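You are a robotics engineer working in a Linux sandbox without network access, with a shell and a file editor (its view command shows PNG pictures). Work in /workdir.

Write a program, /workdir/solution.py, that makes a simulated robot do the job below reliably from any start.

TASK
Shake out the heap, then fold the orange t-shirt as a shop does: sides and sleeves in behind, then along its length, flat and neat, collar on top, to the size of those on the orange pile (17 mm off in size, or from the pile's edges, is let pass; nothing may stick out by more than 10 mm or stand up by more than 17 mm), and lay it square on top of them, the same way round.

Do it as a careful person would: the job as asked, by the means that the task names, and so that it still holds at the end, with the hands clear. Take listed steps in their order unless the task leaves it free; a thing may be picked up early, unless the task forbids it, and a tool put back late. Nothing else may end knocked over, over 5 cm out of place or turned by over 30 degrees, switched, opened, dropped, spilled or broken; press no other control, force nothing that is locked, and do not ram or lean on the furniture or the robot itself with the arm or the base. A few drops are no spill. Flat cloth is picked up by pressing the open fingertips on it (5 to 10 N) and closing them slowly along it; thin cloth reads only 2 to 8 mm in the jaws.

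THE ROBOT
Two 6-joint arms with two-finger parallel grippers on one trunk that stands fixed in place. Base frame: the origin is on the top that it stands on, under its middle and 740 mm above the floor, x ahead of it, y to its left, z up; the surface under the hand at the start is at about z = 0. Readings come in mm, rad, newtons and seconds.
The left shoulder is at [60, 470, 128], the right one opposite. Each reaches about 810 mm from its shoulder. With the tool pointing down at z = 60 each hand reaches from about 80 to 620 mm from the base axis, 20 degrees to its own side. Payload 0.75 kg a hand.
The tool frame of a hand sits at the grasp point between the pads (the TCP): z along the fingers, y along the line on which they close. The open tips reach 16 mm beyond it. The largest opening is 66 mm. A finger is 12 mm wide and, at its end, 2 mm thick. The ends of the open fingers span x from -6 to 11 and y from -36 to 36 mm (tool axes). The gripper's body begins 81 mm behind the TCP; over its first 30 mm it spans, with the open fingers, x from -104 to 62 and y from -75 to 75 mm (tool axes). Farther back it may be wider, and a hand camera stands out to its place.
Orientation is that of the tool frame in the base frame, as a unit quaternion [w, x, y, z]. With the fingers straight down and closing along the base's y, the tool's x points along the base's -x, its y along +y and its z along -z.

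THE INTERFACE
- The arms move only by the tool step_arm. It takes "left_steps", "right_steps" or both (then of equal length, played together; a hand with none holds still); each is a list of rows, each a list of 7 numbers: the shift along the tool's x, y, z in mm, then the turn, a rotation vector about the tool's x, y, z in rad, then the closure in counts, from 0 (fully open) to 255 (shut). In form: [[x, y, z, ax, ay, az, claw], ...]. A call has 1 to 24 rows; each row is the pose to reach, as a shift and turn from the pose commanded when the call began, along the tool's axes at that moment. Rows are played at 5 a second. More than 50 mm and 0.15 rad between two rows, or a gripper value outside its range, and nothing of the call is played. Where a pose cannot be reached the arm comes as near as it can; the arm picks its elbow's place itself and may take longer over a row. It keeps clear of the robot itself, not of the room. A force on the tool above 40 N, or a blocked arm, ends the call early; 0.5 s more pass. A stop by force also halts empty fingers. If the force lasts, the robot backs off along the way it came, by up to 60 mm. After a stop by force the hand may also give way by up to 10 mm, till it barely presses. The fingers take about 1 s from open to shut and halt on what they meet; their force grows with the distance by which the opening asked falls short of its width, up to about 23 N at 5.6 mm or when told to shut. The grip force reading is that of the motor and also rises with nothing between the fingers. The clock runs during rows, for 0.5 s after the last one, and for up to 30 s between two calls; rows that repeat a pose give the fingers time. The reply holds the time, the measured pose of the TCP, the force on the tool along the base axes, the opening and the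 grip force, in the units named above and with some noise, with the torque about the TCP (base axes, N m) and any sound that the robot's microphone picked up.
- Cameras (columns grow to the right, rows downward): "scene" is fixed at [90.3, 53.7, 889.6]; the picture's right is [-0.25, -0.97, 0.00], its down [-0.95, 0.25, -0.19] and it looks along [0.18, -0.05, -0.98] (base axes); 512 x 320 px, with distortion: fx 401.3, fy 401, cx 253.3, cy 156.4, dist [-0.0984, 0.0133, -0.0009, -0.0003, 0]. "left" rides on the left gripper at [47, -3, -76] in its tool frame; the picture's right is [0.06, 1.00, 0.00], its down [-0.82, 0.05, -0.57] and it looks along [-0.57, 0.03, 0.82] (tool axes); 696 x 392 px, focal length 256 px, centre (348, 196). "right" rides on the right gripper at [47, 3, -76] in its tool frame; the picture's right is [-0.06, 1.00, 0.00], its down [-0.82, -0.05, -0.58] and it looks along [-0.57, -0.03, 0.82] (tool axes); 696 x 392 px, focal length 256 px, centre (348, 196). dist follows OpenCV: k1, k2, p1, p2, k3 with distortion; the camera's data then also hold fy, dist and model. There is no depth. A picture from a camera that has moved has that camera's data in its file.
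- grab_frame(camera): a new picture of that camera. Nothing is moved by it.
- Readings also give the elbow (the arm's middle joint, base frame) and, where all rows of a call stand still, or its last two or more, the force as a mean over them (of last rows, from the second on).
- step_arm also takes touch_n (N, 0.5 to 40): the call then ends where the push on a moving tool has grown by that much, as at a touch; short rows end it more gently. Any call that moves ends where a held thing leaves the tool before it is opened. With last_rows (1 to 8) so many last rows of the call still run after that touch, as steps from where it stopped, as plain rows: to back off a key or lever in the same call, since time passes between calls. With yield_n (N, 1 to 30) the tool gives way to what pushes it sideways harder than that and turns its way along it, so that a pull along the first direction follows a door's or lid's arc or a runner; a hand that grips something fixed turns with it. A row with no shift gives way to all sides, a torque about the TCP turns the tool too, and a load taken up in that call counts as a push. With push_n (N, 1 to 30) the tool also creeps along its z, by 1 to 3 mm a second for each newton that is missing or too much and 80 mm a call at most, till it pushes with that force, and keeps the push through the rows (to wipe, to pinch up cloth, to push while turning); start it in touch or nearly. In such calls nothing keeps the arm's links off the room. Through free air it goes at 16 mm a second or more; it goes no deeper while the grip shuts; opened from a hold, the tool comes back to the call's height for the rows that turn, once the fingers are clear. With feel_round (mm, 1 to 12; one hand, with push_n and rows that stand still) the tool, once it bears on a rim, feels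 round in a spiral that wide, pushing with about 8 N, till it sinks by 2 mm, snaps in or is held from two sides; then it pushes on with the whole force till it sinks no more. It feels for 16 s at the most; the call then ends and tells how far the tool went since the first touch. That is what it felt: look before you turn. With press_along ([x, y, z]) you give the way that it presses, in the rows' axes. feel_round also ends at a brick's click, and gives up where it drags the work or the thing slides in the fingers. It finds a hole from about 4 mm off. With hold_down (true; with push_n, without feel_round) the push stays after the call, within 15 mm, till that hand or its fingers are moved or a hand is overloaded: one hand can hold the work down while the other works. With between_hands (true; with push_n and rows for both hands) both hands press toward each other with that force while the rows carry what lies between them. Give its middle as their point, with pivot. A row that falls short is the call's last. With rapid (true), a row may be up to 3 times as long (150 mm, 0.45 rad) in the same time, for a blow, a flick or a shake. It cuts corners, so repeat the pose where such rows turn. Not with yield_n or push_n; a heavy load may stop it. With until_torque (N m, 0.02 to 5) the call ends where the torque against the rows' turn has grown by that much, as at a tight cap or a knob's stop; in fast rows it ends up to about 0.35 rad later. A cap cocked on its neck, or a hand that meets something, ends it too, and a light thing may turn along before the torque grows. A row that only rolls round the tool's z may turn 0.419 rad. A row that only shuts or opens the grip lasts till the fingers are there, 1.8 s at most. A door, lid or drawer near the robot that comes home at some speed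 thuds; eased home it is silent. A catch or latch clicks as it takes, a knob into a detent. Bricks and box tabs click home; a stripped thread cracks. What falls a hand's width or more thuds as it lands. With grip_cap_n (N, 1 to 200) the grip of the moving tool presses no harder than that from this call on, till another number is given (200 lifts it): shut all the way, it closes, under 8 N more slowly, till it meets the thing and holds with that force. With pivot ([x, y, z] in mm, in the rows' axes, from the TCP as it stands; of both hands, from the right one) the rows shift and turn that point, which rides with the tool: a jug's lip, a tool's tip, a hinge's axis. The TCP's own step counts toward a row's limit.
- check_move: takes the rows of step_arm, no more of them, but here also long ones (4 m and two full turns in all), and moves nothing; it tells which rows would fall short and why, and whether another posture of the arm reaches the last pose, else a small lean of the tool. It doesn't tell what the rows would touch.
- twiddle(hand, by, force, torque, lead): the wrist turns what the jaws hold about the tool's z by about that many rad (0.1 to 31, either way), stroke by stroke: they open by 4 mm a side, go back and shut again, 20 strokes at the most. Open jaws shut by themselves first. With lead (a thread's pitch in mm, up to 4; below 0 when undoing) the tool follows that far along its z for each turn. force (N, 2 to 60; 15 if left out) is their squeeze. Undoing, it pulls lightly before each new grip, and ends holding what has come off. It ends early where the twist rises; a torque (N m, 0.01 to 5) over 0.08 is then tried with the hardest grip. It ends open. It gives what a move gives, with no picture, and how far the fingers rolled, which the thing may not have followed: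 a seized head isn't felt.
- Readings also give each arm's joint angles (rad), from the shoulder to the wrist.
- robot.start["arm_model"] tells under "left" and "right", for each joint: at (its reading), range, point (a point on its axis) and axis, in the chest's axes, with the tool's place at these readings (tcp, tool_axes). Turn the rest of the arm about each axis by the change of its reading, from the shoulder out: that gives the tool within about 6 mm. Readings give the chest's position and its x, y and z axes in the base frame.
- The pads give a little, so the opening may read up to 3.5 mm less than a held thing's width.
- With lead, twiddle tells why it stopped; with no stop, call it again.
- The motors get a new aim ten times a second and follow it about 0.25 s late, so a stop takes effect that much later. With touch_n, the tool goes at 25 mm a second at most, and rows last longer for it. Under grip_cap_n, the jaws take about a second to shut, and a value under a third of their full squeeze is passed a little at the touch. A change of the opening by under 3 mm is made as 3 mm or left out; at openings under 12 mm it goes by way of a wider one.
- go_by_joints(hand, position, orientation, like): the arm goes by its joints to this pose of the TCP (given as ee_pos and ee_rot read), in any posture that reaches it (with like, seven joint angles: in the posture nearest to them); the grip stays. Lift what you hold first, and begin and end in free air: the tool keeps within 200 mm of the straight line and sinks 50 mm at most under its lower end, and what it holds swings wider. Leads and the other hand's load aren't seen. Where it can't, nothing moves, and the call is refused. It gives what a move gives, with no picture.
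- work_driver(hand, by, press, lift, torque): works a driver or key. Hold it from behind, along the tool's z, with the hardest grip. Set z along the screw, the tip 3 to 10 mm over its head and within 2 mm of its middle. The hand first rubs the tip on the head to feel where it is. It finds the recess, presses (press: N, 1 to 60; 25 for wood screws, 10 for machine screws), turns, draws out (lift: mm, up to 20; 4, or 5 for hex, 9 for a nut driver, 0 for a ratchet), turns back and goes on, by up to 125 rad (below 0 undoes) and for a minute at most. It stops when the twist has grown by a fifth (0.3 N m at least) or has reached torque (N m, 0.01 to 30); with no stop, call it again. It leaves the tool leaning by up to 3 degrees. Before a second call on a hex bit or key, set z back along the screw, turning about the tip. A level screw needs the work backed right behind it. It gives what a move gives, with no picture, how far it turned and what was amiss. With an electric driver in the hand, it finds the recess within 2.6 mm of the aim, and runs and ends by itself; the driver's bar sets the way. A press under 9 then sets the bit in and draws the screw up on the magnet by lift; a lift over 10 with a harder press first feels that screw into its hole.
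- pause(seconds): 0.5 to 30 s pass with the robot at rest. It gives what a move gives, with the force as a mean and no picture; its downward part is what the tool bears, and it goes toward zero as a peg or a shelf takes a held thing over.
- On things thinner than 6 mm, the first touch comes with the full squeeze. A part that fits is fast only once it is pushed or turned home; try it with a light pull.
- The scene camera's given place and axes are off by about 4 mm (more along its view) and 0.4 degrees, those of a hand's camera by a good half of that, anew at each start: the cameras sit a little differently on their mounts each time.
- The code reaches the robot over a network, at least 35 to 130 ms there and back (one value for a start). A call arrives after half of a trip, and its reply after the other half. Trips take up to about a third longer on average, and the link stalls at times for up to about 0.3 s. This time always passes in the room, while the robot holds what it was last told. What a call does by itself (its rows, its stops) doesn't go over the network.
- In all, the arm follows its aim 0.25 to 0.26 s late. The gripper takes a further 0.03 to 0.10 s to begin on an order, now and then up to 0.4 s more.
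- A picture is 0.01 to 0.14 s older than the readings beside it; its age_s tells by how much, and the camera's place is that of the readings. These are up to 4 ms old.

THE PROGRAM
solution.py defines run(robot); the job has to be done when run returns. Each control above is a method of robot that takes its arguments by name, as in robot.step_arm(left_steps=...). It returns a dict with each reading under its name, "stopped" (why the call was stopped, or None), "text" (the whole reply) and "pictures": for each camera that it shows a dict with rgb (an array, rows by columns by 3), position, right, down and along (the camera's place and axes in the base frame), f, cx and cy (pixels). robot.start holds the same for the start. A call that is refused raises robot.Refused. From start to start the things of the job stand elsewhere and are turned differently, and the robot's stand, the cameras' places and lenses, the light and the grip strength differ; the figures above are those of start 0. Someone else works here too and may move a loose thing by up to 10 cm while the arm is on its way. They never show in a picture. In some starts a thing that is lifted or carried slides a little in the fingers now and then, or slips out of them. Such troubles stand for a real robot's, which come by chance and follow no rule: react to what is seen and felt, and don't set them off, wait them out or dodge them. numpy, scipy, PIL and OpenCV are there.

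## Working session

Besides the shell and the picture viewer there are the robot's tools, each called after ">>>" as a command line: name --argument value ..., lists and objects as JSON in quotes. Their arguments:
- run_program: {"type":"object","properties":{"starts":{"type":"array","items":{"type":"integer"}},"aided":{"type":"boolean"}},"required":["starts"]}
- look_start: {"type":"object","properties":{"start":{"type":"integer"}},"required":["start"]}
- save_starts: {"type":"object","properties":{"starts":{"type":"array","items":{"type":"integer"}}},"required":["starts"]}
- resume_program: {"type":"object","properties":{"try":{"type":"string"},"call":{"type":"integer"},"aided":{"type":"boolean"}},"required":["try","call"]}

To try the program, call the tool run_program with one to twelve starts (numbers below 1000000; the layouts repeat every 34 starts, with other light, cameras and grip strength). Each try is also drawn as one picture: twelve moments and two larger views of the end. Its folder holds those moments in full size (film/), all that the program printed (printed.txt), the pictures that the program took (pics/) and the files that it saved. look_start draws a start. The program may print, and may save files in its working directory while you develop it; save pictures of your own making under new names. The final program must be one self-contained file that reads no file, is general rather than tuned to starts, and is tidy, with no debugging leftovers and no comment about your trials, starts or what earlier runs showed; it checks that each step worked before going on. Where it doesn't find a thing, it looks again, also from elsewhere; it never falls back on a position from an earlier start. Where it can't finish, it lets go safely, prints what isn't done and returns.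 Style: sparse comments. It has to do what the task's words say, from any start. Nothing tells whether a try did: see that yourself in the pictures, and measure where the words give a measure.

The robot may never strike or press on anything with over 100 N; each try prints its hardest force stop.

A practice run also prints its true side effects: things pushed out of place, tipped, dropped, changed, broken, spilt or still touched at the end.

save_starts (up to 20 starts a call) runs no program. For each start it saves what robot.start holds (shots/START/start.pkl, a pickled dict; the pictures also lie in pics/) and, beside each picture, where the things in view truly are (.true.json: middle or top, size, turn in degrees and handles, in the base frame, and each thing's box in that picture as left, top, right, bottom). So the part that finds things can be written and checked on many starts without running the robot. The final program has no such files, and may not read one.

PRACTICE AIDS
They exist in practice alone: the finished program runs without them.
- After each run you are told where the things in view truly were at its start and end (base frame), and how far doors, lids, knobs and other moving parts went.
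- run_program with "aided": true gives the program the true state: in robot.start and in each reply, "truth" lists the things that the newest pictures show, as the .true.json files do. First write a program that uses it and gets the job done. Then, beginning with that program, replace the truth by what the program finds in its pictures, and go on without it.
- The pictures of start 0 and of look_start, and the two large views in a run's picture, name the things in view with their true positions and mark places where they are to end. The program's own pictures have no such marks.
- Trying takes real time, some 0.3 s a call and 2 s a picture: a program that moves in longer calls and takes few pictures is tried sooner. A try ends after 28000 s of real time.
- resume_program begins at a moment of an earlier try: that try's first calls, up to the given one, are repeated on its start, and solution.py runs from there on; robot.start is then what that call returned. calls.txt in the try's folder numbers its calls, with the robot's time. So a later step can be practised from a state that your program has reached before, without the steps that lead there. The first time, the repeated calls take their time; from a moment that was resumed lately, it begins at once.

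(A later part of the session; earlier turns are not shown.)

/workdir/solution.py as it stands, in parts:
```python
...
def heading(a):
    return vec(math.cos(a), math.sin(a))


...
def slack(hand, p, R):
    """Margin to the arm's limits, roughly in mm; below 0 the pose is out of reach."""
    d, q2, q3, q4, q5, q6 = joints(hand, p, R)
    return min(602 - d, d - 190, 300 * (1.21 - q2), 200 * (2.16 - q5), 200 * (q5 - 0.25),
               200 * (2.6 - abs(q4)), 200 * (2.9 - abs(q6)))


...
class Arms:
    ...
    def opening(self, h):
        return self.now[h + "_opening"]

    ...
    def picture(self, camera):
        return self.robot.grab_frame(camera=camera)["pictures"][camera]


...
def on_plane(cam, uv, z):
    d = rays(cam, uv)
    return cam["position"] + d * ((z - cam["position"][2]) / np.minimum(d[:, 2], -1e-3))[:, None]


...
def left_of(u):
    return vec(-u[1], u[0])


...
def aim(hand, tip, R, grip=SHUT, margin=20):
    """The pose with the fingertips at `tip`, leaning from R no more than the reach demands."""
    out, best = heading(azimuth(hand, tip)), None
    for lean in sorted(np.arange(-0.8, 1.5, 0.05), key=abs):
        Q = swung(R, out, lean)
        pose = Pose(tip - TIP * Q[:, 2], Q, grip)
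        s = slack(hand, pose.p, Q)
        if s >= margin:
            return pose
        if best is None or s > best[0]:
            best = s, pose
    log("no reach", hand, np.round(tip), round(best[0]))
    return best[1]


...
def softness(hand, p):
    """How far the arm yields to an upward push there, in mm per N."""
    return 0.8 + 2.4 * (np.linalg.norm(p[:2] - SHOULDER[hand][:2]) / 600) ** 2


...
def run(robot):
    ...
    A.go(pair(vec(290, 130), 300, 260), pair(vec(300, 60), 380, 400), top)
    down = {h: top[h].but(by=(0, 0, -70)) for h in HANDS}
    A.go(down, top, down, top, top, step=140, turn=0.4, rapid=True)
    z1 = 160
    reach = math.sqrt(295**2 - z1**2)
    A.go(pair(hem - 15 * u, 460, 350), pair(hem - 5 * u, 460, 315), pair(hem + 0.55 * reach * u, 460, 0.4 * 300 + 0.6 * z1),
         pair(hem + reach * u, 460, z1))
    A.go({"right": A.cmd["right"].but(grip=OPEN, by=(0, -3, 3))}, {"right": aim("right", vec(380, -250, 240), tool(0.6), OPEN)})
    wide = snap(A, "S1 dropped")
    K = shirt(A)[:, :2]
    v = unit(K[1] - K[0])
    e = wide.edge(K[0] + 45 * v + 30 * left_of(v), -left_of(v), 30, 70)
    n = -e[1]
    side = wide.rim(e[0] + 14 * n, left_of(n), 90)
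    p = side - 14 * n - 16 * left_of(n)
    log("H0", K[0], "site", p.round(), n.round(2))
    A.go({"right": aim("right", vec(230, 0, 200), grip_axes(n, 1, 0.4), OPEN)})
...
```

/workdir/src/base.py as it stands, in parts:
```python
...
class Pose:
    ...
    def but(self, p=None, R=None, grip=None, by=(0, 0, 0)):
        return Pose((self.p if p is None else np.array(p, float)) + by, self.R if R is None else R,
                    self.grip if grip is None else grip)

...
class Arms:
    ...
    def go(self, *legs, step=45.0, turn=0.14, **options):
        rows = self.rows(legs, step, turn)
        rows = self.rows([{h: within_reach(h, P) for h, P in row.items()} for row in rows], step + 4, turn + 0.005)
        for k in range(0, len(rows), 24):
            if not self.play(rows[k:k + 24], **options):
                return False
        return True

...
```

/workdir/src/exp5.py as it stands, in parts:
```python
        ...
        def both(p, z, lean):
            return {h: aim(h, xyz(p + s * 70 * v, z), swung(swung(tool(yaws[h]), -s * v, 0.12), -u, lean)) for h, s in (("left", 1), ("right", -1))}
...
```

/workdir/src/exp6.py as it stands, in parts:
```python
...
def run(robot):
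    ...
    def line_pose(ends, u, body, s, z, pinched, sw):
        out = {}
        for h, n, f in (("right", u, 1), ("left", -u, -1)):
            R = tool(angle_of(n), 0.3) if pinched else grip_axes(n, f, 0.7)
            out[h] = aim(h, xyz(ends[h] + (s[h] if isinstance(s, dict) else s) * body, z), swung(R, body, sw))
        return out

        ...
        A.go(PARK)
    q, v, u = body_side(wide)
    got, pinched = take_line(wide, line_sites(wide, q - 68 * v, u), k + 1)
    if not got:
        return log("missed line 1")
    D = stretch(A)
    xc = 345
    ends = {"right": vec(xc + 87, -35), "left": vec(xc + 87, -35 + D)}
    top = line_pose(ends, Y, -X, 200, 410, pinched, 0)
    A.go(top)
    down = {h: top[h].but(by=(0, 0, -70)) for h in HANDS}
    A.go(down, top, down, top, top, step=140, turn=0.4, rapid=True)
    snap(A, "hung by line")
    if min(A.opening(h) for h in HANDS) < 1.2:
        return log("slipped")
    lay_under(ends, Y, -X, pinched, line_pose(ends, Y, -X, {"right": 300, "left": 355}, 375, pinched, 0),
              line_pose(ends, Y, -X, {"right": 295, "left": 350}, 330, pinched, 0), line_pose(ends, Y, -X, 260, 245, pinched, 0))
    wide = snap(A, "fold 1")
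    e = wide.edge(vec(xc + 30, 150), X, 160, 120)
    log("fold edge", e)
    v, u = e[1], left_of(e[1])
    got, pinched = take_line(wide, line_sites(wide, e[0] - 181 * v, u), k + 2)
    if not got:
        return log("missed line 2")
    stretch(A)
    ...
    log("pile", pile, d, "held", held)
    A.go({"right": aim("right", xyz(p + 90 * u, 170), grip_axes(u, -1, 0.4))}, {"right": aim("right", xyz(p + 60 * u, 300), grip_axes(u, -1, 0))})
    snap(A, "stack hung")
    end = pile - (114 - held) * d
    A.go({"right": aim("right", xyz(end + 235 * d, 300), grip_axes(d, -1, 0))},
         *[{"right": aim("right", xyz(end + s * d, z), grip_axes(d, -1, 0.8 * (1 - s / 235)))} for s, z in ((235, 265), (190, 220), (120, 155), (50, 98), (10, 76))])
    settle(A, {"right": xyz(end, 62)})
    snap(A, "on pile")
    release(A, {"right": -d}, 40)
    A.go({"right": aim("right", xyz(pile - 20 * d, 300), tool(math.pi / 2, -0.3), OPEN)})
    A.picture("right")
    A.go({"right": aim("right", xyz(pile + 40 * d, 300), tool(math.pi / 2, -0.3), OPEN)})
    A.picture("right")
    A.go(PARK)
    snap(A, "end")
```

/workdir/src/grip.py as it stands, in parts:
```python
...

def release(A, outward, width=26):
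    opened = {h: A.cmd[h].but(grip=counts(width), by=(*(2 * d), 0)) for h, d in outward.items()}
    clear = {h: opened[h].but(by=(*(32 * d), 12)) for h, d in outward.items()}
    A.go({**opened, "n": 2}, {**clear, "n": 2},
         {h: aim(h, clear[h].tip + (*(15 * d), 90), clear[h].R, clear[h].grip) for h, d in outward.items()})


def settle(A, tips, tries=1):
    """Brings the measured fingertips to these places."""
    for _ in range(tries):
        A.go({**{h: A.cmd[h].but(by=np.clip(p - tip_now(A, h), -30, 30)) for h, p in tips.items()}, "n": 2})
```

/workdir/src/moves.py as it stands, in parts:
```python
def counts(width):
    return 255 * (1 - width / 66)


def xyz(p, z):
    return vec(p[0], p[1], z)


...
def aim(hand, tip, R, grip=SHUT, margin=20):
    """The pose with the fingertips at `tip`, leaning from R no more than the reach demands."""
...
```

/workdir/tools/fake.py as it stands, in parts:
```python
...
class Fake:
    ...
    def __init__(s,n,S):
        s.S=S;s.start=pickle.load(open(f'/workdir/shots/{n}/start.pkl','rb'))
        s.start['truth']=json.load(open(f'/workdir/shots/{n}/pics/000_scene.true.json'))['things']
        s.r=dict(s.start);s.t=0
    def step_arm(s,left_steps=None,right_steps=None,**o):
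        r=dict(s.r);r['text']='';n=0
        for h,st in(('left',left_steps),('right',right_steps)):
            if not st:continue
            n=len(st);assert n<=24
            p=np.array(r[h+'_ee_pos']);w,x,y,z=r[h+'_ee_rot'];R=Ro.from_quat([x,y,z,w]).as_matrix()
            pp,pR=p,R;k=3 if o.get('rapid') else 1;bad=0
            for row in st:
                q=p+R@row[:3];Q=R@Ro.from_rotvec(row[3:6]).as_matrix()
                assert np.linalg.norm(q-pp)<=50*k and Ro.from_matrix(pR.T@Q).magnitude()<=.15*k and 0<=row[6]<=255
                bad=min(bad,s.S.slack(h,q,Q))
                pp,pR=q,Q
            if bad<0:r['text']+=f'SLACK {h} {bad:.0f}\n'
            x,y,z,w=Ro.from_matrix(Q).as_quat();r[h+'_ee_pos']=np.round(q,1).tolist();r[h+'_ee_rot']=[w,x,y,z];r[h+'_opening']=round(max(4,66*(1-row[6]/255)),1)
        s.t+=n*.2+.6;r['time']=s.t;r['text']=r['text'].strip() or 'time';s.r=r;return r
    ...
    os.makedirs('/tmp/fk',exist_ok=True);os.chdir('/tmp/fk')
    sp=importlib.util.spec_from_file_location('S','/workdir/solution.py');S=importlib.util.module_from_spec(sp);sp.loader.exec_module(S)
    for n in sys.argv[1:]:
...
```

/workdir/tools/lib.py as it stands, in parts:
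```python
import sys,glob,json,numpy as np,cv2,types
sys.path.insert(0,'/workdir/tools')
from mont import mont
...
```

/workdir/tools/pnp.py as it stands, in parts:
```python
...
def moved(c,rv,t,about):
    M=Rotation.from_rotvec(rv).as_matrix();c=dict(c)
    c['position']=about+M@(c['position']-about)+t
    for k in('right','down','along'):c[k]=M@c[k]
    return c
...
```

```bash
cd /workdir; cat > tools/fake2.py <<'E'
# kinematic stand-in with drawn pictures, to catch crashes and unreachable poses before a real try
import sys,pickle,json,numpy as np,importlib.util,os,cv2
from scipy.spatial.transform import Rotation as Ro
CAM={'left':([47,-3,-76],[.06,1,0],[-.82,.05,-.57],[-.57,.03,.82]),'right':([47,3,-76],[-.06,1,0],[-.82,-.05,-.58],[-.57,-.03,.82])}
class Fake:
    class Refused(Exception):pass
    def __init__(s,n,S):
        s.S=S;s.start=pickle.load(open(f'/workdir/shots/{n}/start.pkl','rb'))
        s.start['truth']=json.load(open(f'/workdir/shots/{n}/pics/000_scene.true.json'))['things']
        s.r=dict(s.start);s.t=0;s.polys=None;s.path=[]
        s.c={}
        for h in('left','right'):
            w,x,y,z=s.r[h+'_ee_rot'];s.c[h]=(np.array(s.r[h+'_ee_pos']),Ro.from_quat([x,y,z,w]).as_matrix())
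    def step_arm(s,left_steps=None,right_steps=None,**o):
        r=dict(s.r);r['text']='';n=0;both={}
        for h,st in(('left',left_steps),('right',right_steps)):
            if not st:continue
            n=len(st);assert n<=24
            p,R=s.c[h];pp,pR=p,R;k=3 if o.get('rapid') else 1;bad=0;both[h]=[]
            for row in st:
                q=p+R@row[:3];Q=R@Ro.from_rotvec(row[3:6]).as_matrix()
                assert np.linalg.norm(q-pp)<=50*k and Ro.from_matrix(pR.T@Q).magnitude()<=.15*k and 0<=row[6]<=255
                bad=min(bad,s.S.slack(h,q,Q));both[h].append((q,Q))
                pp,pR=q,Q
            if bad<0:r['text']+=f'SLACK {h} {bad:.0f}\n'
            s.c[h]=(q,Q);w=max(3,66*(1-row[6]/255));low=q[2]+16*Q[2,2]-w/2*abs(Q[2,1])+3
            x,y,z,ww=Ro.from_matrix(Q).as_quat();r[h+'_ee_pos']=np.round(q+[0,0,3-min(low,0)],1).tolist();r[h+'_ee_rot']=[ww,x,y,z];r[h+'_opening']=round(w,1)
            r[h+'_force']=[0,0,3.5-min(low,0)/s.S.softness(h,q)]
        for k in range(n): s.path.append({h:both[h][k] if h in both else s.c[h] for h in s.c})
        s.t+=n*.2+.6;r['time']=s.t;r['text']=r['text'].strip() or 'time';s.r=r;return r
    def pause(s,seconds):
        s.t+=seconds;return s.r
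    def grab_frame(s,camera):
        s.t+=.12;c=dict(s.start['pictures'][camera])
        if camera!='scene':
            Q=s.c[camera][1];o,a,b,d=map(np.array,CAM[camera]);c.update(position=np.array(s.r[camera+'_ee_pos'])+Q@o,right=Q@a,down=Q@b,along=Q@d)
        if s.polys is not None:
            H,W=c['rgb'].shape[:2];uv=np.stack(np.meshgrid(np.arange(W),np.arange(H)),-1)
            P=s.S.on_plane(c,uv,3)[:,:2].reshape(H,W,2).astype(np.float32)+1000
            m=np.zeros((2000,2000,3),np.uint8);m[:]=(140,138,128)
            for poly,col in s.polys: cv2.fillPoly(m,[np.round(poly+1000).astype(np.int32)],col)
            c['rgb']=cv2.remap(m,np.clip(P,0,1999),None,cv2.INTER_LINEAR)
        return {'pictures':{camera:c},'truth':s.start['truth']}
def load():
    os.makedirs('/tmp/fk',exist_ok=True);os.chdir('/tmp/fk')
    sp=importlib.util.spec_from_file_location('S','/workdir/solution.py');S=importlib.util.module_from_spec(sp);sp.loader.exec_module(S);return S
def report(n,f):
    T=open('log.txt').read().split('\n');t='';out=[]
    for l in T:
        if l.startswith('=='):t=l[3:]
        if 'SLACK' in l or 'no reach' in l or 'missed' in l or 'unseen' in l: out.append((t,l.strip()))
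    print(n,round(f.t),out)
E
cat > /tmp/dry6.py <<'E'
import sys,numpy as np
sys.path.insert(0,'/workdir/tools');import fake2
S=fake2.load()
half=np.array([(154,0),(152,250),(185,235),(232,305),(150,385),(60,420),(0,405)],float)
def sh(o,a,lo=-999,hi=999,l0=0):
    P=np.r_[half,half[::-1]*[-1,1]];P[:,0]=P[:,0].clip(lo,hi);P[:,1]=P[:,1].clip(l0,999);u=S.heading(a);v=-S.left_of(u)
    K=np.array([(-154,0),(154,0),(232,305),(-232,305),(0,405)],float)
    f=lambda Q:np.array(o)+Q[:,:1]*v+Q[:,1:]*u
    return f(P),np.c_[f(K),np.zeros(5)]
ST={"S1 dropped":sh((300,-25),.7),"flat":sh((315,-55),1.6),"fold 1":sh((345,-45),1.57,hi=95),"fold 2":sh((345,-45),1.57,-95,95),"stack":sh((345,-260),1.57,-95,95,191)}
snap=S.snap;cur=[None]
def sn(A,tag,*c):
    if tag in ST:cur[0]=ST[tag][1];A.robot.polys=[(ST[tag][0],(190,110,55))]
    return snap(A,tag,*c)
S.snap=sn;S.shirt=lambda A:cur[0]
for n in sys.argv[1:]:
    open('log.txt','w').close();f=fake2.Fake(int(n),S);S.run(f);fake2.report(n,f)
E
python3 /tmp/dry6.py 60 94 128 162 196 230 264 298 332 366 400 434; grep -v truth /tmp/fk/log.txt | cut -c1-150 | head -150
```

```text
60 178 [('hung by line', 'no reach left [ 77. 381. 375.] 0'), ('hung by line', 'no reach left [ 82. 381. 330.] 17'), ('hung by line', 'no reach left [170. 381. 395.] -4'), ('hung by line', 'no reach left [139. 381. 388.] -9'), ('hung by line', 'no reach left [108. 381. 382.] -7'), ('hung by line', 'no reach left [ 77. 381. 375.] 0'), ('hung by line', '! SLACK left -9')]
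94 178 [('hung by line', 'no reach left [ 77. 381. 375.] 1'), ('hung by line', 'no reach left [ 82. 381. 330.] 18'), ('hung by line', 'no reach left [170. 381. 395.] -4'), ('hung by line', 'no reach left [139. 381. 388.] -9'), ('hung by line', 'no reach left [108. 381. 382.] -7'), ('hung by line', 'no reach left [ 77. 381. 375.] 1'), ('hung by line', '! SLACK left -9')]
128 179 [('hung by line', 'no reach left [ 77. 383. 375.] 13')]
162 179 [('hung by line', 'no reach left [ 77. 387. 375.] -7'), ('hung by line', 'no reach left [ 82. 387. 330.] 9'), ('hung by line', 'no reach left [181. 387. 397.] -3'), ('hung by line', 'no reach left [155. 387. 391.] -9'), ('hung by line', 'no reach left [129. 387. 386.] -11'), ('hung by line', 'no reach left [103. 387. 380.] -9'), ('hung by line', 'no reach left [ 77. 387. 375.] -7'), ('hung by line', 'no reach left [ 79. 387. 352.] 1'), ('hung by line', '! SLACK left -10')]
196 179 [('hung by line', 'no reach left [ 77. 386. 375.] -5'), ('hung by line', 'no reach left [ 82. 386. 330.] 12'), ('hung by line', 'no reach left [181. 385. 398.] -2'), ('hung by line', 'no reach left [155. 385. 392.] -8'), ('hung by line', 'no reach left [129. 385. 386.] -9'), ('hung by line', 'no reach left [103. 385. 380.] -8'), ('hung by line', 'no reach left [ 77. 386. 375.] -5'), ('hung by line', '! SLACK left -9')]
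230 180 [('hung by line', 'no reach left [ 77. 384. 375.] 13'), ('hung by line', 'no reach left [116. 384. 384.] 3')]
264 178 [('hung by line', 'no reach left [ 77. 380. 375.] 2'), ('hung by line', 'no reach left [ 82. 380. 330.] 18'), ('hung by line', 'no reach left [170. 380. 395.] -4'), ('hung by line', 'no reach left [139. 380. 388.] -9'), ('hung by line', 'no reach left [108. 380. 382.] -7'), ('hung by line', 'no reach left [ 77. 380. 375.] 2'), ('hung by line', '! SLACK left -9')]
298 178 [('hung by line', 'no reach left [ 77. 389. 375.] -10'), ('hung by line', 'no reach left [ 82. 389. 330.] 7'), ('hung by line', 'no reach left [188. 389. 399.] -2'), ('hung by line', 'no reach left [166. 389. 394.] -8'), ('hung by line', 'no reach left [144. 389. 389.] -11'), ('hung by line', 'no reach left [122. 389. 384.] -12'), ('hung by line', 'no reach left [ 99. 389. 379.] -11'), ('hung by line', 'no reach left [ 77. 389. 375.] -10'), ('hung by line', 'no reach left [ 80. 389. 352.] -1'), ('hung by line', '! SLACK left -12')]
332 180 [('hung by line', 'no reach left [ 77. 384. 375.] 13'), ('hung by line', 'no reach left [116. 384. 384.] 4')]
366 177 [('hung by line', 'no reach left [ 77. 380. 375.] 1'), ('hung by line', 'no reach left [ 82. 380. 330.] 18'), ('hung by line', 'no reach left [170. 380. 395.] -3'), ('hung by line', 'no reach left [139. 380. 388.] -8'), ('hung by line', 'no reach left [108. 380. 382.] -6'), ('hung by line', 'no reach left [ 77. 380. 375.] 1'), ('hung by line', '! SLACK left -8')]
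400 178 [('hung by line', 'no reach left [ 77. 387. 375.] -6'), ('hung by line', 'no reach left [ 82. 387. 330.] 10'), ('hung by line', 'no reach left [181. 386. 398.] -3'), ('hung by line', 'no reach left [155. 386. 392.] -9'), ('hung by line', 'no reach left [129. 386. 386.] -11'), ('hung by line', 'no reach left [103. 386. 380.] -9'), ('hung by line', 'no reach left [ 77. 387. 375.] -6'), ('hung by line', 'no reach left [ 79. 387. 352.] 2'), ('hung by line', '! SLACK left -11')]
434 179 [('hung by line', 'no reach left [ 77. 384. 375.] 13')]
434 tilt 0.5 0.2 pinch True twist 0.4 low (130, 88, 46)
[t=4.2 r=37] 18r  | l [251,279,45] e[0,0,3] op 45.0 F[0,0,4] | r [309,63,45] e[0,0,3] op 45.0 F[0,0,4]
    resync right 0
    resync left 0
[t=6.0 r=37] 5r  | l [251,279,3] e[0,0,12] op 45.0 F[0,0,11] | r [309,63,-6] e[0,0,22] op 45.0 F[0,0,9]
[t=7.8 r=37] 6r  | l [253,279,4] e[0,0,11] op 3 F[0,0,10] | r [311,63,-5] e[0,0,21] op 3 F[0,0,9]
[t=9.0 r=37] 3r  | l [253,279,85] e[0,0,3] op 3 F[0,0,4] | r [311,63,85] e[0,0,3] op 3 F[0,0,4]
[t=11.8 r=37] 11r  | l [217,244,423] e[0,0,3] op 3 F[0,0,4] | r [380,-206,422] e[0,0,3] op 3 F[0,0,4]
[t=13.4 r=37] 5r {'rapid': True} | l [217,244,423] e[0,0,3] op 3 F[0,0,4] | r [380,-206,422] e[0,0,3] op 3 F[0,0,4]
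[t=16.4 r=37] 12r  | l [365,262,173] e[0,0,3] op 3 F[0,0,4] | r [529,-187,173] e[0,0,3] op 3 F[0,0,4]
[t=19.2 r=37] 11r  | r [380,-250,256] e[0,0,3] op 66.0 F[0,0,4]
== S1 dropped
H0 [200.79047617  92.78569684] site [210.  81.] [0.76 0.64]
[t=22.2 r=37] 11r  | r [225,-4,215] e[0,0,3] op 66.0 F[0,0,4]
[t=24.0 r=37] 6r  | r [221,90,51] e[0,0,3] op 60.0 F[0,0,4]
    resync right 0
    align right [ 0. -2.] rim 1.5
[t=25.5 r=37] 4r  | r [222,89,7] e[0,0,18] op 60.0 F[0,0,8]
[t=27.6 r=37] 7r  | r [219,86,-2] e[0,0,18] op 3 F[0,0,8]
[t=28.6 r=37] 2r  | r [219,86,55] e[0,0,3] op 3 F[0,0,4]
SCOOP right (0.35, 60, 4, 16, 0) op 3 shift -4
[t=32.1 r=37] 14r  | l [338,223,447] e[0,0,3] op 3 F[0,0,4] | r [339,-105,511] e[0,0,3] op 3 F[0,0,4]
[t=34.7 r=37] 10r {'rapid': True} | l [338,223,447] e[0,0,3] op 3 F[0,0,4] | r [339,-105,511] e[0,0,3] op 3 F[0,0,4]
== hung by side
[t=40.2 r=37] 24r  | l [237,257,190] e[0,0,3] op 3 F[0,0,4] | r [302,-54,179] e[0,0,3] op 3 F[0,0,4]
[t=42.2 r=37] 7r  | l [85,245,30] e[0,0,3] op 3 F[0,0,4] | r [177,-52,28] e[0,0,3] op 3 F[0,0,4]
[t=44.2 r=37] 7r  | l [63,289,132] e[0,0,3] op 25.9 F[0,0,4] | r [177,-101,130] e[0,0,3] op 25.9 F[0,0,4]
[t=47.0 r=37] 11r  | l [330,640,260] e[0,0,3] op 66.0 F[0,0,4] | r [330,-440,260] e[0,0,3] op 66.0 F[0,0,4]
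== flat
far side (array([465.26803578,  59.43655026]), array([0.99940317, 0.03454434]), np.float64(1.1363636363635052))
line [229. -57.] [215. 351.] 408
[t=50.2 r=37] 12r  | l [216,340,42] e[0,0,3] op 45.0 F[0,0,4] | r [229,-45,42] e[0,0,3] op 45.0 F[0,0,4]
    resync right 0
    resync left 0
    align right [0. 0.] rim 0.0
    align left [0. 0.] rim -0.9
[t=51.8 r=37] 4r  | l [215,338,-1] e[0,0,17] op 45.0 F[0,0,16] | r [229,-43,-12] e[0,0,28] op 45.0 F[0,0,15]
[t=54.4 r=37] 9r  | l [216,337,0] e[0,0,16] op 3 F[0,0,15] | r [229,-42,-11] e[0,0,27] op 3 F[0,0,14]
[t=55.4 r=37] 2r  | l [216,337,46] e[0,0,3] op 3 F[0,0,4] | r [229,-42,46] e[0,0,3] op 3 F[0,0,4]
PINCH right (45, 10, 8, 0) op 3
PINCH left (45, 10, 8, 0) op 3
    stretch 376 376 0.0
[t=56.5 r=38] 1r  | l [215,342,46] e[0,0,3] op 3 F[0,0,4] | r [229,-47,46] e[0,0,3] op 3 F[0,0,4]
    stretch 386 386 0.0
[t=57.3 r=38] 1r  | l [215,347,46] e[0,0,3] op 3 F[0,0,4] | r [229,-52,46] e[0,0,3] op 3 F[0,0,4]
    stretch 396 396 0.0
[t=58.1 r=38] 1r  | l [215,352,46] e[0,0,3] op 3 F[0,0,4] | r [229,-57,46] e[0,0,3] op 3 F[0,0,4]
    stretch 406 406 0.0
[t=58.9 r=38] 1r  | l [215,357,46] e[0,0,3] op 3 F[0,0,4] | r [229,-62,46] e[0,0,3] op 3 F[0,0,4]
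    stretch 416 416 0.0
[t=60.3 r=38] 4r  | l [215,357,80] e[0,0,3] op 40.1 F[0,0,4] | r [229,-62,80] e[0,0,3] op 40.1 F[0,0,4]
[t=61.5 r=38] 3r  | l [216,338,42] e[0,0,3] op 66.0 F[0,0,4] | r [229,-43,42] e[0,0,3] op 66.0 F[0,0,4]
    resync right 0
    resync left 0
    align right [0. 0.] rim 0.0
    align left [0. 0.] rim -0.9
[t=62.9 r=38] 3r  | l [215,338,7] e[0,0,9] op 66.0 F[0,0,9] | r [229,-43,3] e[0,0,13] op 66.0 F[0,0,8]
[t=66.0 r=38] 11r  | l [216,337,8] e[0,0,8] op 3 F[0,0,8] | r [229,-42,4] e[0,0,12] op 3 F[0,0,7]
[t=66.8 r=38] 1r  | l [216,337,46] e[0,0,3] op 3 F[0,0,4] | r [229,-42,46] e[0,0,3] op 3 F[0,0,4]
PINCH right (66, 3, 10, 0) op 3
PINCH left (66, 3, 10, 0) op 3
[t=68.4 r=38] 4r  | l [216,337,80] e[0,0,3] op 40.1 F[0,0,4] | r [229,-42,80] e[0,0,3] op 40.1 F[0,0,4]
[t=71.0 r=38] 10r  | l [330,640,260] e[0,0,3] op 66.0 F[0,0,4] | r [330,-440,260] e[0,0,3] op 66.0 F[0,0,4]
== after lab
far side (array([465.26803578,  59.43655026]), array([0.99940317, 0.03454434]), np.float64(1.1363636363635052))
line [401. -53.] [387. 359.] 413
[t=74.1 r=38] 12r  | l [387,346,42] e[0,0,3] op 66.0 F[0,0,4] | r [401,-39,42] e[0,0,3] op 66.0 F[0,0,4]
    resync right 0
    resync left 0
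    align right [0. 0.] rim 0.1
    align left [2. 0.] rim 0.6
[t=75.8 r=38] 4r  | l [389,345,-3] e[0,0,19] op 66.0 F[0,0,13] | r [401,-39,-13] e[0,0,28] op 66.0 F[0,0,13]
[t=78.8 r=38] 11r  | l [389,344,-2] e[0,0,18] op 3 F[0,0,13] | r [401,-38,-12] e[0,0,27] op 3 F[0,0,12]
[t=79.8 r=38] 2r  | l [389,344,56] e[0,0,3] op 3 F[0,0,4] | r [401,-38,56] e[0,0,3] op 3 F[0,0,4]
PINCH right (66, 8, 10, 0) op 3
PINCH left (66, 8, 10, 0) op 3
    stretch 379 379 0.0
[t=80.8 r=38] 1r  | l [389,349,56] e[0,0,3] op 3 F[0,0,4] | r [401,-43,56] e[0,0,3] op 3 F[0,0,4]
    stretch 389 389 0.0
[t=81.6 r=38] 1r  | l [389,354,56] e[0,0,3] op 3 F[0,0,4] | r [401,-48,56] e[0,0,3] op 3 F[0,0,4]
    stretch 399 399 0.0
[t=82.4 r=38] 1r  | l [389,359,56] e[0,0,3] op 3 F[0,0,4] | r [401,-53,56] e[0,0,3] op 3 F[0,0,4]
    stretch 409 409 0.0
[t=83.2 r=38] 1r  | l [389,364,56] e[0,0,3] op 3 F[0,0,4] | r [401,-58,56] e[0,0,3] op 3 F[0,0,4]
    stretch 419 419 0.0
[t=85.8 r=38] 10r  | l [230,389,425] e[0,0,3] op 3 F[0,0,4] | r [230,-44,423] e[0,0,3] op 3 F[0,0,4]
[t=87.4 r=38] 5r {'rapid': True} | l [230,389,425] e[0,0,3] op 3 F[0,0,4] | r [230,-44,423] e[0,0,3] op 3 F[0,0,4]
== hung by line
no reach left [ 77. 384. 375.] 13
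[t=92.0 r=38] 19r  | l [426,388,36] e[0,0,3] op 3 F[0,0,4] | r [426,-40,36] e[0,0,3] op 3 F[0,0,4]
[t=93.0 r=38] 2r  | l [440,388,18] e[0,0,3] op 3 F[0,0,4] | r [440,-40,18] e[0,0,3] op 3 F[0,0,4]
== laid under
[t=95.3 r=39] 7r  | l [440,437,120] e[0,0,3] op 33.9 F[0,0,4] | r [440,-89,120] e[0,0,3] op 33.9 F[0,0,4]
[t=97.9 r=39] 10r  | l [330,640,260] e[0,0,3] op 66.0 F[0,0,4] | r [330,-440,260] e[0,0,3] op 66.0 F[0,0,4]
== fold 1
fold edge (array([440., 150.]), array([1., 0.]), np.float64(1.0))
line [259. -45.] [259. 366.] 410
[t=101.0 r=39] 12r  | l [261,352,42] e[0,0,3] op 66.0 F[0,0,4] | r [259,-32,42] e[0,0,3] op 66.0 F[0,0,4]
    resync right 0
    resync left 0
    align right [2. 2.] rim -1.5
    align left [0. 0.] rim -0.3
[t=102.7 r=39] 4r  | l [259,352,1] e[0,0,15] op 66.0 F[0,0,14] | r [261,-31,-9] e[0,0,25] op 66.0 F[0,0,13]
[t=105.7 r=39] 11r  | l [259,351,2] e[0,0,14] op 3 F[0,0,13] | r [261,-30,-8] e[0,0,24] op 3 F[0,0,12]
[t=106.7 r=39] 2r  | l [259,351,56] e[0,0,3] op 3 F[0,0,4] | r [261,-30,56] e[0,0,3] op 3 F[0,0,4]
PINCH right (66, 8, 10, 0) op 3
PINCH left (66, 8, 10, 0) op 3
    stretch 377 377 0.0
[t=107.8 r=39] 1r  | l [259,356,56] e[0,0,3] op 3 F[0,0,4] | r [261,-35,56] e[0,0,3] op 3 F[0,0,4]
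    stretch 387 387 0.0
[t=108.6 r=39] 1r  | l [259,361,56] e[0,0,3] op 3 F[0,0,4] | r [261,-40,56] e[0,0,3] op 3 F[0,0,4]
    stretch 397 397 0.0
[t=109.4 r=39] 1r  | l [259,366,56] e[0,0,3] op 3 F[0,0,4] | r [261,-45,56] e[0,0,3] op 3 F[0,0,4]
    stretch 407 407 0.0
[t=110.2 r=39] 1r  | l [259,371,56] e[0,0,3] op 3 F[0,0,4] | r [261,-50,56] e[0,0,3] op 3 F[0,0,4]
    stretch 417 417 0.0
[t=114.0 r=39] 16r  | l [269,372,38] e[0,0,3] op 3 F[0,0,4] | r [267,-53,36] e[0,0,3] op 3 F[0,0,4]
[t=115.0 r=39] 2r  | l [255,372,20] e[0,0,3] op 3 F[0,0,4] | r [253,-53,18] e[0,0,3] op 3 F[0,0,4]
== laid under
[t=117.3 r=39] 7r  | l [255,421,122] e[0,0,3] op 33.9 F[0,0,4] | r [253,-102,120] e[0,0,3] op 33.9 F[0,0,4]
[t=119.9 r=39] 10r  | l [330,640,260] e[0,0,3] op 66.0 F[0,0,4] | r [330,-440,260] e[0,0,3] op 66.0 F[0,0,4]
== fold 2
[t=122.6 r=39] 10r  | l [304,201,316] e[0,0,3] op 66.0 F[0,0,4]
[t=123.8 r=39] 2r  | l [363,202,316] e[0,0,3] op 66.0 F[0,0,4]
strip 191 420 1.0 1.0
[t=127.7 r=39] 16r  | l [426,156,51] e[0,0,3] op 60.0 F[0,0,4] | r [266,152,50] e[0,0,3] op 60.0 F[0,0,4]
    resync right 0
    resync left 0
    align right [0. 0.] rim 0.5
    align left [0. 0.] rim 0.0
[t=129.3 r=40] 4r  | l [426,156,10] e[0,0,15] op 60.0 F[0,0,9] | r [265,150,4] e[0,0,21] op 60.0 F[0,0,8]
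[t=131.6 r=40] 7r  | l [428,156,1] e[0,0,15] op 3 F[0,0,9] | r [262,150,-6] e[0,0,20] op 3 F[0,0,8]
[t=132.6 r=40] 2r  | l [428,156,55] e[0,0,3] op 3 F[0,0,4] | r [262,150,54] e[0,0,3] op 3 F[0,0,4]
SCOOP right (0.35, 60, 4, 18, 0) op 3 shift -2
SCOOP left (0.35, 60, 4, 18, 0) op 3 shift -2
[t=134.4 r=40] 5r  | l [429,162,269] e[0,0,3] op 3 F[0,0,4] | r [252,149,262] e[0,0,3] op 3 F[0,0,4]
== hung by middle
[t=137.7 r=40] 13r  | l [428,-53,40] e[0,0,3] op 3 F[0,0,4] | r [254,-66,37] e[0,0,3] op 3 F[0,0,4]
[t=138.7 r=40] 2r  | l [428,-61,23] e[0,0,3] op 3 F[0,0,4] | r [254,-74,20] e[0,0,3] op 3 F[0,0,4]
== middle down
[t=141.1 r=40] 7r  | l [474,-58,123] e[0,0,3] op 33.9 F[0,0,4] | r [205,-74,122] e[0,0,3] op 33.9 F[0,0,4]
[t=145.1 r=40] 17r  | l [330,640,260] e[0,0,3] op 66.0 F[0,0,4] | r [330,-440,260] e[0,0,3] op 66.0 F[0,0,4]
== stack
[t=148.4 r=40] 13r  | l [304,82,275] e[0,0,3] op 66.0 F[0,0,4]
[t=149.5 r=40] 2r  | l [362,84,275] e[0,0,3] op 66.0 F[0,0,4]
[t=152.8 r=40] 13r  | l [330,640,260] e[0,0,3] op 66.0 F[0,0,4]
stack 191 230
[t=157.6 r=40] 21r  | r [334,-64,56] e[0,0,3] op 62.1 F[0,0,4]
    resync right 0
    align right [0. 0.] rim 0.5
```

```bash
cd /workdir; python3 - <<'E'
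s=open('src/exp6.py').read()
s=s.replace('''    top = line_pose(ends, Y, -X, 200, 410, pinched, 0)
''','''    moved = lambda d: {h: e - d * Y for h, e in ends.items()}
    top = line_pose(moved(90), Y, -X, 170, 400, pinched, 0)
''')
s=s.replace('''line_pose(ends, Y, -X, {"right": 300, "left": 355}, 375, pinched, 0),
              line_pose(ends, Y, -X, {"right": 295, "left": 350}, 330, pinched, 0), line_pose(ends, Y, -X, 260, 245, pinched, 0))''','''line_pose(moved(125), Y, -X, {"right": 290, "left": 345}, 365, pinched, 0),
              line_pose(moved(120), Y, -X, {"right": 285, "left": 340}, 325, pinched, 0), line_pose(moved(55), Y, -X, 260, 245, pinched, 0))''')
open('src/exp6.py','w').write(s)
E
cat src/base.py src/dbg.py src/ids.py src/moves.py src/vision.py src/grip.py src/exp6.py > solution.py; python3 /tmp/dry6.py 60 128 298; grep -v truth /tmp/fk/log.txt | cut -c1-150 | tail -22
```

```text
60 177 []
128 179 []
298 177 []
[t=146.2 r=10] 13r  | l [304,82,275] e[0,0,3] op 66.0 F[0,0,4]
[t=147.3 r=10] 2r  | l [362,84,275] e[0,0,3] op 66.0 F[0,0,4]
[t=150.6 r=10] 13r  | l [330,640,260] e[0,0,3] op 66.0 F[0,0,4]
stack 191 230
[t=155.4 r=10] 21r  | r [334,-66,56] e[0,0,3] op 62.1 F[0,0,4]
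    resync right 0
    align right [0. 0.] rim 0.5
[t=156.8 r=10] 3r  | r [334,-63,17] e[0,0,13] op 62.1 F[0,0,8]
[t=159.1 r=10] 8r  | r [334,-43,-3] e[0,0,13] op 3 F[0,0,8]
[t=160.1 r=10] 2r  | r [334,-43,49] e[0,0,3] op 3 F[0,0,4]
SCOOP right (0.75, 62, 3, 35, 0.6) op 3 shift 20
pile [  36. -200.] [ 0.99875026 -0.04997917] held 34.94153728246614
[t=162.8 r=10] 10r  | r [341,-16,314] e[0,0,3] op 3 F[0,0,4]
== stack hung
[t=168.1 r=10] 23r  | r [-44,-196,88] e[0,0,3] op 3 F[0,0,4]
[t=169.1 r=10] 2r  | r [-54,-195,70] e[0,0,3] op 3 F[0,0,4]
== on pile
[t=171.2 r=10] 7r  | r [-103,-193,172] e[0,0,3] op 40.1 F[0,0,4]
[t=173.0 r=10] 6r  | r [16,-196,316] e[0,0,3] op 66.0 F[0,0,4]
[t=174.2 r=10] 2r  | r [76,-199,316] e[0,0,3] op 66.0 F[0,0,4]
[t=176.9 r=10] 10r  | l [330,640,260] e[0,0,3] op 66.0 F[0,0,4] | r [330,-440,260] e[0,0,3] op 66.0 F[0,0,4]
== end
```

```bash
cd /workdir; python3 - <<'E'
s=open('src/grip.py').read()
a=s.index('def release');b=s.index('def settle')
s=s[:a]+'''def release(A, outward, width=26, back=32):
    """Opens the jaws, the lower finger staying where it is, and draws them out level."""
    opened = {}
    for h, d in outward.items():
        y = A.cmd[h].R[:, 1]
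        opened[h] = A.cmd[h].but(grip=counts(width), by=xyz(3 * d, 0) + 0.4 * width * y[2] * y)
    clear = {h: opened[h].but(by=(*(back * d), 10)) for h, d in outward.items()}
    A.go({**opened, "n": 2}, {**clear, "n": 2},
         {h: aim(h, clear[h].tip + (*(15 * d), 90), clear[h].R, clear[h].grip) for h, d in outward.items()})


'''+s[b:]
open('src/grip.py','w').write(s)
s=open('src/exp6.py').read()
s=s.replace('release(A, {"right": -d}, 40)','release(A, {"right": -d}, 36, held + 22)')
open('src/exp6.py','w').write(s)
E
cat src/base.py src/dbg.py src/ids.py src/moves.py src/vision.py src/grip.py src/exp6.py > solution.py; python3 /tmp/dry6.py 94 230
```

```text
94 177 []
230 179 []
```

>>> run_program --starts '[60,94,128,162,196,230,264,298,332,366,400,434]' --aided true

```text
start 60: the program ran to its end; ended at 196 s after 173 calls; force stops 6, the hardest at 49 N; side effects: none; picture: runs/012_start60/film.png
truly, at the start (base frame, mm): orange t-shirt middle [283.0, 175.0, 32.0], its own corners (two of the hem, then the upper outer ends) [[205.0, 194.0, 1.0], [277.0, 180.0, 1.0], [301.0, 65.0, 1.0], [252.0, 265.0, 1.0]], the middle of its top edge [356.0, 129.0, 5.0], 21% lying open
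truly, at the end (base frame, mm): orange t-shirt middle [356.0, 23.0, 17.0], its own corners (two of the hem, then the upper outer ends) [[276.0, 73.0, 1.0], [470.0, 50.0, 1.0], [437.0, 60.0, 19.0], [274.0, 54.0, 13.0]], the middle of its top edge [308.0, 150.0, 4.0], 37% lying open; folded orange t-shirt middle [46.0, -200.0, 18.0], turned -97.0 degrees; folded orange t-shirt middle [36.0, -200.0, 39.0], turned -94.0 degrees; shirt board middle [33.0, -195.0, 4.0], turned -95.0 degrees

start 94: the program ran to its end; ended at 224 s after 171 calls; force stops 8, the hardest at 73 N; side effects: none; picture: runs/012_start94/film.png
truly, at the start (base frame, mm): orange t-shirt middle [283.0, 175.0, 32.0], its own corners (two of the hem, then the upper outer ends) [[205.0, 194.0, 1.0], [277.0, 180.0, 1.0], [301.0, 65.0, 1.0], [252.0, 265.0, 1.0]], the middle of its top edge [356.0, 129.0, 5.0], 21% lying open
truly, at the end (base frame, mm): orange t-shirt middle [109.0, -200.0, 60.0], its own corners (two of the hem, then the upper outer ends) [[136.0, -120.0, 44.0], [117.0, -159.0, 53.0], [163.0, -270.0, 36.0], [165.0, -139.0, 34.0]], the middle of its top edge [193.0, -243.0, 66.0], 28% lying open; folded orange t-shirt middle [36.0, -200.0, 39.0], turned -94.0 degrees; folded orange t-shirt middle [46.0, -200.0, 18.0], turned -97.0 degrees

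start 128: the program ran to its end; ended at 214 s after 162 calls; force stops 4, the hardest at 52 N; side effects: none; picture: runs/012_start128/film.png
truly, at the start (base frame, mm): orange t-shirt middle [283.0, 175.0, 32.0], its own corners (two of the hem, then the upper outer ends) [[205.0, 194.0, 1.0], [277.0, 180.0, 1.0], [301.0, 65.0, 1.0], [252.0, 265.0, 1.0]], the middle of its top edge [356.0, 129.0, 5.0], 21% lying open
truly, at the end (base frame, mm): orange t-shirt middle [346.0, -1.0, 14.0], its own corners (two of the hem, then the upper outer ends) [[205.0, 22.0, 8.0], [402.0, 64.0, 5.0], [386.0, 61.0, 2.0], [296.0, 56.0, 10.0]], the middle of its top edge [346.0, 124.0, 2.0], 39% lying open; folded orange t-shirt middle [46.0, -200.0, 18.0], turned -97.0 degrees; folded orange t-shirt middle [36.0, -200.0, 39.0], turned -94.0 degrees; shirt board middle [33.0, -195.0, 4.0], turned -95.0 degrees

start 162: the program ran to its end; ended at 112 s after 79 calls; force stops 4, the hardest at 52 N; side effects: shirt is still touched; picture: runs/012_start162/film.png
truly, at the start (base frame, mm): orange t-shirt middle [283.0, 175.0, 32.0], its own corners (two of the hem, then the upper outer ends) [[205.0, 194.0, 1.0], [277.0, 180.0, 1.0], [301.0, 65.0, 1.0], [252.0, 265.0, 1.0]], the middle of its top edge [356.0, 129.0, 5.0], 21% lying open
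truly, at the end (base frame, mm): orange t-shirt middle [262.0, 317.0, 146.0], its own corners (two of the hem, then the upper outer ends) [[251.0, 290.0, 2.0], [296.0, 346.0, 6.0], [260.0, 381.0, 276.0], [287.0, 346.0, 39.0]], the middle of its top edge [264.0, 341.0, 293.0], 10% lying open; folded orange t-shirt middle [36.0, -200.0, 39.0], turned -94.0 degrees; folded orange t-shirt middle [46.0, -200.0, 18.0], turned -97.0 degrees

start 196: the program ran to its end; ended at 216 s after 166 calls; force stops 6, the hardest at 52 N; side effects: none; picture: runs/012_start196/film.png
truly, at the start (base frame, mm): orange t-shirt middle [283.0, 175.0, 32.0], its own corners (two of the hem, then the upper outer ends) [[205.0, 194.0, 1.0], [277.0, 180.0, 1.0], [301.0, 65.0, 1.0], [252.0, 265.0, 1.0]], the middle of its top edge [356.0, 129.0, 5.0], 21% lying open
truly, at the end (base frame, mm): orange t-shirt middle [363.0, 24.0, 14.0], its own corners (two of the hem, then the upper outer ends) [[257.0, 17.0, 2.0], [483.0, 46.0, 5.0], [423.0, 113.0, 7.0], [325.0, 22.0, 16.0]], the middle of its top edge [360.0, 112.0, 10.0], 41% lying open; folded orange t-shirt middle [46.0, -200.0, 18.0], turned -97.0 degrees; folded orange t-shirt middle [36.0, -200.0, 39.0], turned -94.0 degrees; shirt board middle [33.0, -195.0, 4.0], turned -95.0 degrees

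start 230: the program ran to its end; ended at 206 s after 156 calls; force stops 7, the hardest at 53 N; side effects: none; picture: runs/012_start230/film.png
truly, at the start (base frame, mm): orange t-shirt middle [283.0, 175.0, 32.0], its own corners (two of the hem, then the upper outer ends) [[205.0, 194.0, 1.0], [277.0, 180.0, 1.0], [301.0, 65.0, 1.0], [252.0, 265.0, 1.0]], the middle of its top edge [356.0, 129.0, 5.0], 21% lying open
truly, at the end (base frame, mm): orange t-shirt middle [59.0, -190.0, 66.0], its own corners (two of the hem, then the upper outer ends) [[124.0, -186.0, 51.0], [114.0, -209.0, 52.0], [189.0, -255.0, 9.0], [81.0, -151.0, 59.0]], the middle of its top edge [163.0, -149.0, 78.0], 27% lying open; folded orange t-shirt middle [36.0, -200.0, 39.0], turned -94.0 degrees; folded orange t-shirt middle [46.0, -200.0, 18.0], turned -97.0 degrees

start 264: the program ran to its end; ended at 198 s after 162 calls; force stops 7, the hardest at 57 N; side effects: none; picture: runs/012_start264/film.png
truly, at the start (base frame, mm): orange t-shirt middle [283.0, 175.0, 32.0], its own corners (two of the hem, then the upper outer ends) [[205.0, 194.0, 1.0], [277.0, 180.0, 1.0], [301.0, 65.0, 1.0], [252.0, 265.0, 1.0]], the middle of its top edge [356.0, 129.0, 5.0], 21% lying open
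truly, at the end (base frame, mm): orange t-shirt middle [337.0, 40.0, 19.0], its own corners (two of the hem, then the upper outer ends) [[273.0, 22.0, 2.0], [381.0, 83.0, 5.0], [402.0, 89.0, 1.0], [277.0, 55.0, 11.0]], the middle of its top edge [316.0, 175.0, 23.0], 37% lying open; folded orange t-shirt middle [46.0, -200.0, 18.0], turned -97.0 degrees; folded orange t-shirt middle [36.0, -200.0, 39.0], turned -94.0 degrees; shirt board middle [33.0, -195.0, 4.0], turned -95.0 degrees

start 298: the program crashed; ended at 172 s after 135 calls; force stops 3, the hardest at 57 N; side effects: none; picture: runs/012_start298/film.png
truly, at the start (base frame, mm): orange t-shirt middle [283.0, 175.0, 32.0], its own corners (two of the hem, then the upper outer ends) [[205.0, 194.0, 1.0], [277.0, 180.0, 1.0], [301.0, 65.0, 1.0], [252.0, 265.0, 1.0]], the middle of its top edge [356.0, 129.0, 5.0], 21% lying open
truly, at the end (base frame, mm): orange t-shirt middle [378.0, 17.0, 15.0], its own corners (two of the hem, then the upper outer ends) [[284.0, 41.0, 2.0], [471.0, 56.0, 12.0], [425.0, 92.0, 1.0], [277.0, 18.0, 5.0]], the middle of its top edge [355.0, 144.0, 2.0], 39% lying open; folded orange t-shirt middle [36.0, -200.0, 39.0], turned -94.0 degrees; folded orange t-shirt middle [46.0, -200.0, 18.0], turned -97.0 degrees
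Traceback (most recent call last):
  File "solution.py", line 753, in run
    log("stack", round((far[0] - near[0]) @ v), round(max((p - fold[0]) @ u for p in tops if p is not None)))
                        ~~~^^^
TypeError: 'NoneType' object is not subscriptable

start 332: the program crashed; ended at 189 s after 136 calls; force stops 4, the hardest at 52 N; side effects: none; picture: runs/012_start332/film.png
truly, at the start (base frame, mm): orange t-shirt middle [283.0, 175.0, 32.0], its own corners (two of the hem, then the upper outer ends) [[205.0, 194.0, 1.0], [277.0, 180.0, 1.0], [301.0, 65.0, 1.0], [252.0, 265.0, 1.0]], the middle of its top edge [356.0, 129.0, 5.0], 21% lying open
truly, at the end (base frame, mm): orange t-shirt middle [337.0, 5.0, 13.0], its own corners (two of the hem, then the upper outer ends) [[200.0, 40.0, 5.0], [434.0, 69.0, 7.0], [375.0, 63.0, 6.0], [264.0, 66.0, 1.0]], the middle of its top edge [336.0, 132.0, 2.0], 38% lying open; folded orange t-shirt middle [36.0, -200.0, 39.0], turned -94.0 degrees; folded orange t-shirt middle [46.0, -200.0, 18.0], turned -97.0 degrees
Traceback (most recent call last):
  File "solution.py", line 753, in run
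    log("stack", round((far[0] - near[0]) @ v), round(max((p - fold[0]) @ u for p in tops if p is not None)))
                        ~~~^^^
TypeError: 'NoneType' object is not subscriptable

start 366: the program ran to its end; ended at 152 s after 117 calls; force stops 6, the hardest at 62 N; side effects: shirt is still touched; picture: runs/012_start366/film.png
truly, at the start (base frame, mm): orange t-shirt middle [283.0, 175.0, 32.0], its own corners (two of the hem, then the upper outer ends) [[205.0, 194.0, 1.0], [277.0, 180.0, 1.0], [301.0, 65.0, 1.0], [252.0, 265.0, 1.0]], the middle of its top edge [356.0, 129.0, 5.0], 21% lying open
truly, at the end (base frame, mm): orange t-shirt middle [308.0, 207.0, 7.0], its own corners (two of the hem, then the upper outer ends) [[186.0, -17.0, 4.0], [392.0, -9.0, 2.0], [350.0, 309.0, 4.0], [117.0, 267.0, 4.0]], the middle of its top edge [323.0, 389.0, 32.0], 78% lying open; folded orange t-shirt middle [46.0, -200.0, 18.0], turned -97.0 degrees; folded orange t-shirt middle [36.0, -200.0, 39.0], turned -94.0 degrees; shirt board middle [33.0, -195.0, 4.0], turned -95.0 degrees

start 400: the program ran to its end; ended at 218 s after 168 calls; force stops 7, the hardest at 64 N; side effects: none; picture: runs/012_start400/film.png
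truly, at the start (base frame, mm): orange t-shirt middle [283.0, 175.0, 32.0], its own corners (two of the hem, then the upper outer ends) [[205.0, 194.0, 1.0], [277.0, 180.0, 1.0], [301.0, 65.0, 1.0], [252.0, 265.0, 1.0]], the middle of its top edge [356.0, 129.0, 5.0], 21% lying open
truly, at the end (base frame, mm): orange t-shirt middle [33.0, -190.0, 69.0], its own corners (two of the hem, then the upper outer ends) [[109.0, -182.0, 55.0], [84.0, -217.0, 69.0], [112.0, -220.0, 59.0], [37.0, -144.0, 68.0]], the middle of its top edge [151.0, -164.0, 51.0], 26% lying open; folded orange t-shirt middle [36.0, -200.0, 39.0], turned -94.0 degrees; folded orange t-shirt middle [46.0, -200.0, 18.0], turned -97.0 degrees

start 434: the program ran to its end; ended at 209 s after 164 calls; force stops 7, the hardest at 65 N; side effects: none; picture: runs/012_start434/film.png
truly, at the start (base frame, mm): orange t-shirt middle [283.0, 175.0, 32.0], its own corners (two of the hem, then the upper outer ends) [[205.0, 194.0, 1.0], [277.0, 180.0, 1.0], [301.0, 65.0, 1.0], [252.0, 265.0, 1.0]], the middle of its top edge [356.0, 129.0, 5.0], 21% lying open
truly, at the end (base frame, mm): orange t-shirt middle [355.0, 24.0, 12.0], its own corners (two of the hem, then the upper outer ends) [[214.0, 94.0, 17.0], [421.0, 104.0, 5.0], [426.0, 106.0, 10.0], [279.0, 87.0, 6.0]], the middle of its top edge [338.0, 142.0, 2.0], 37% lying open; folded orange t-shirt middle [46.0, -200.0, 18.0], turned -97.0 degrees; folded orange t-shirt middle [36.0, -200.0, 39.0], turned -94.0 degrees; shirt board middle [33.0, -195.0, 4.0], turned -95.0 degrees
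```

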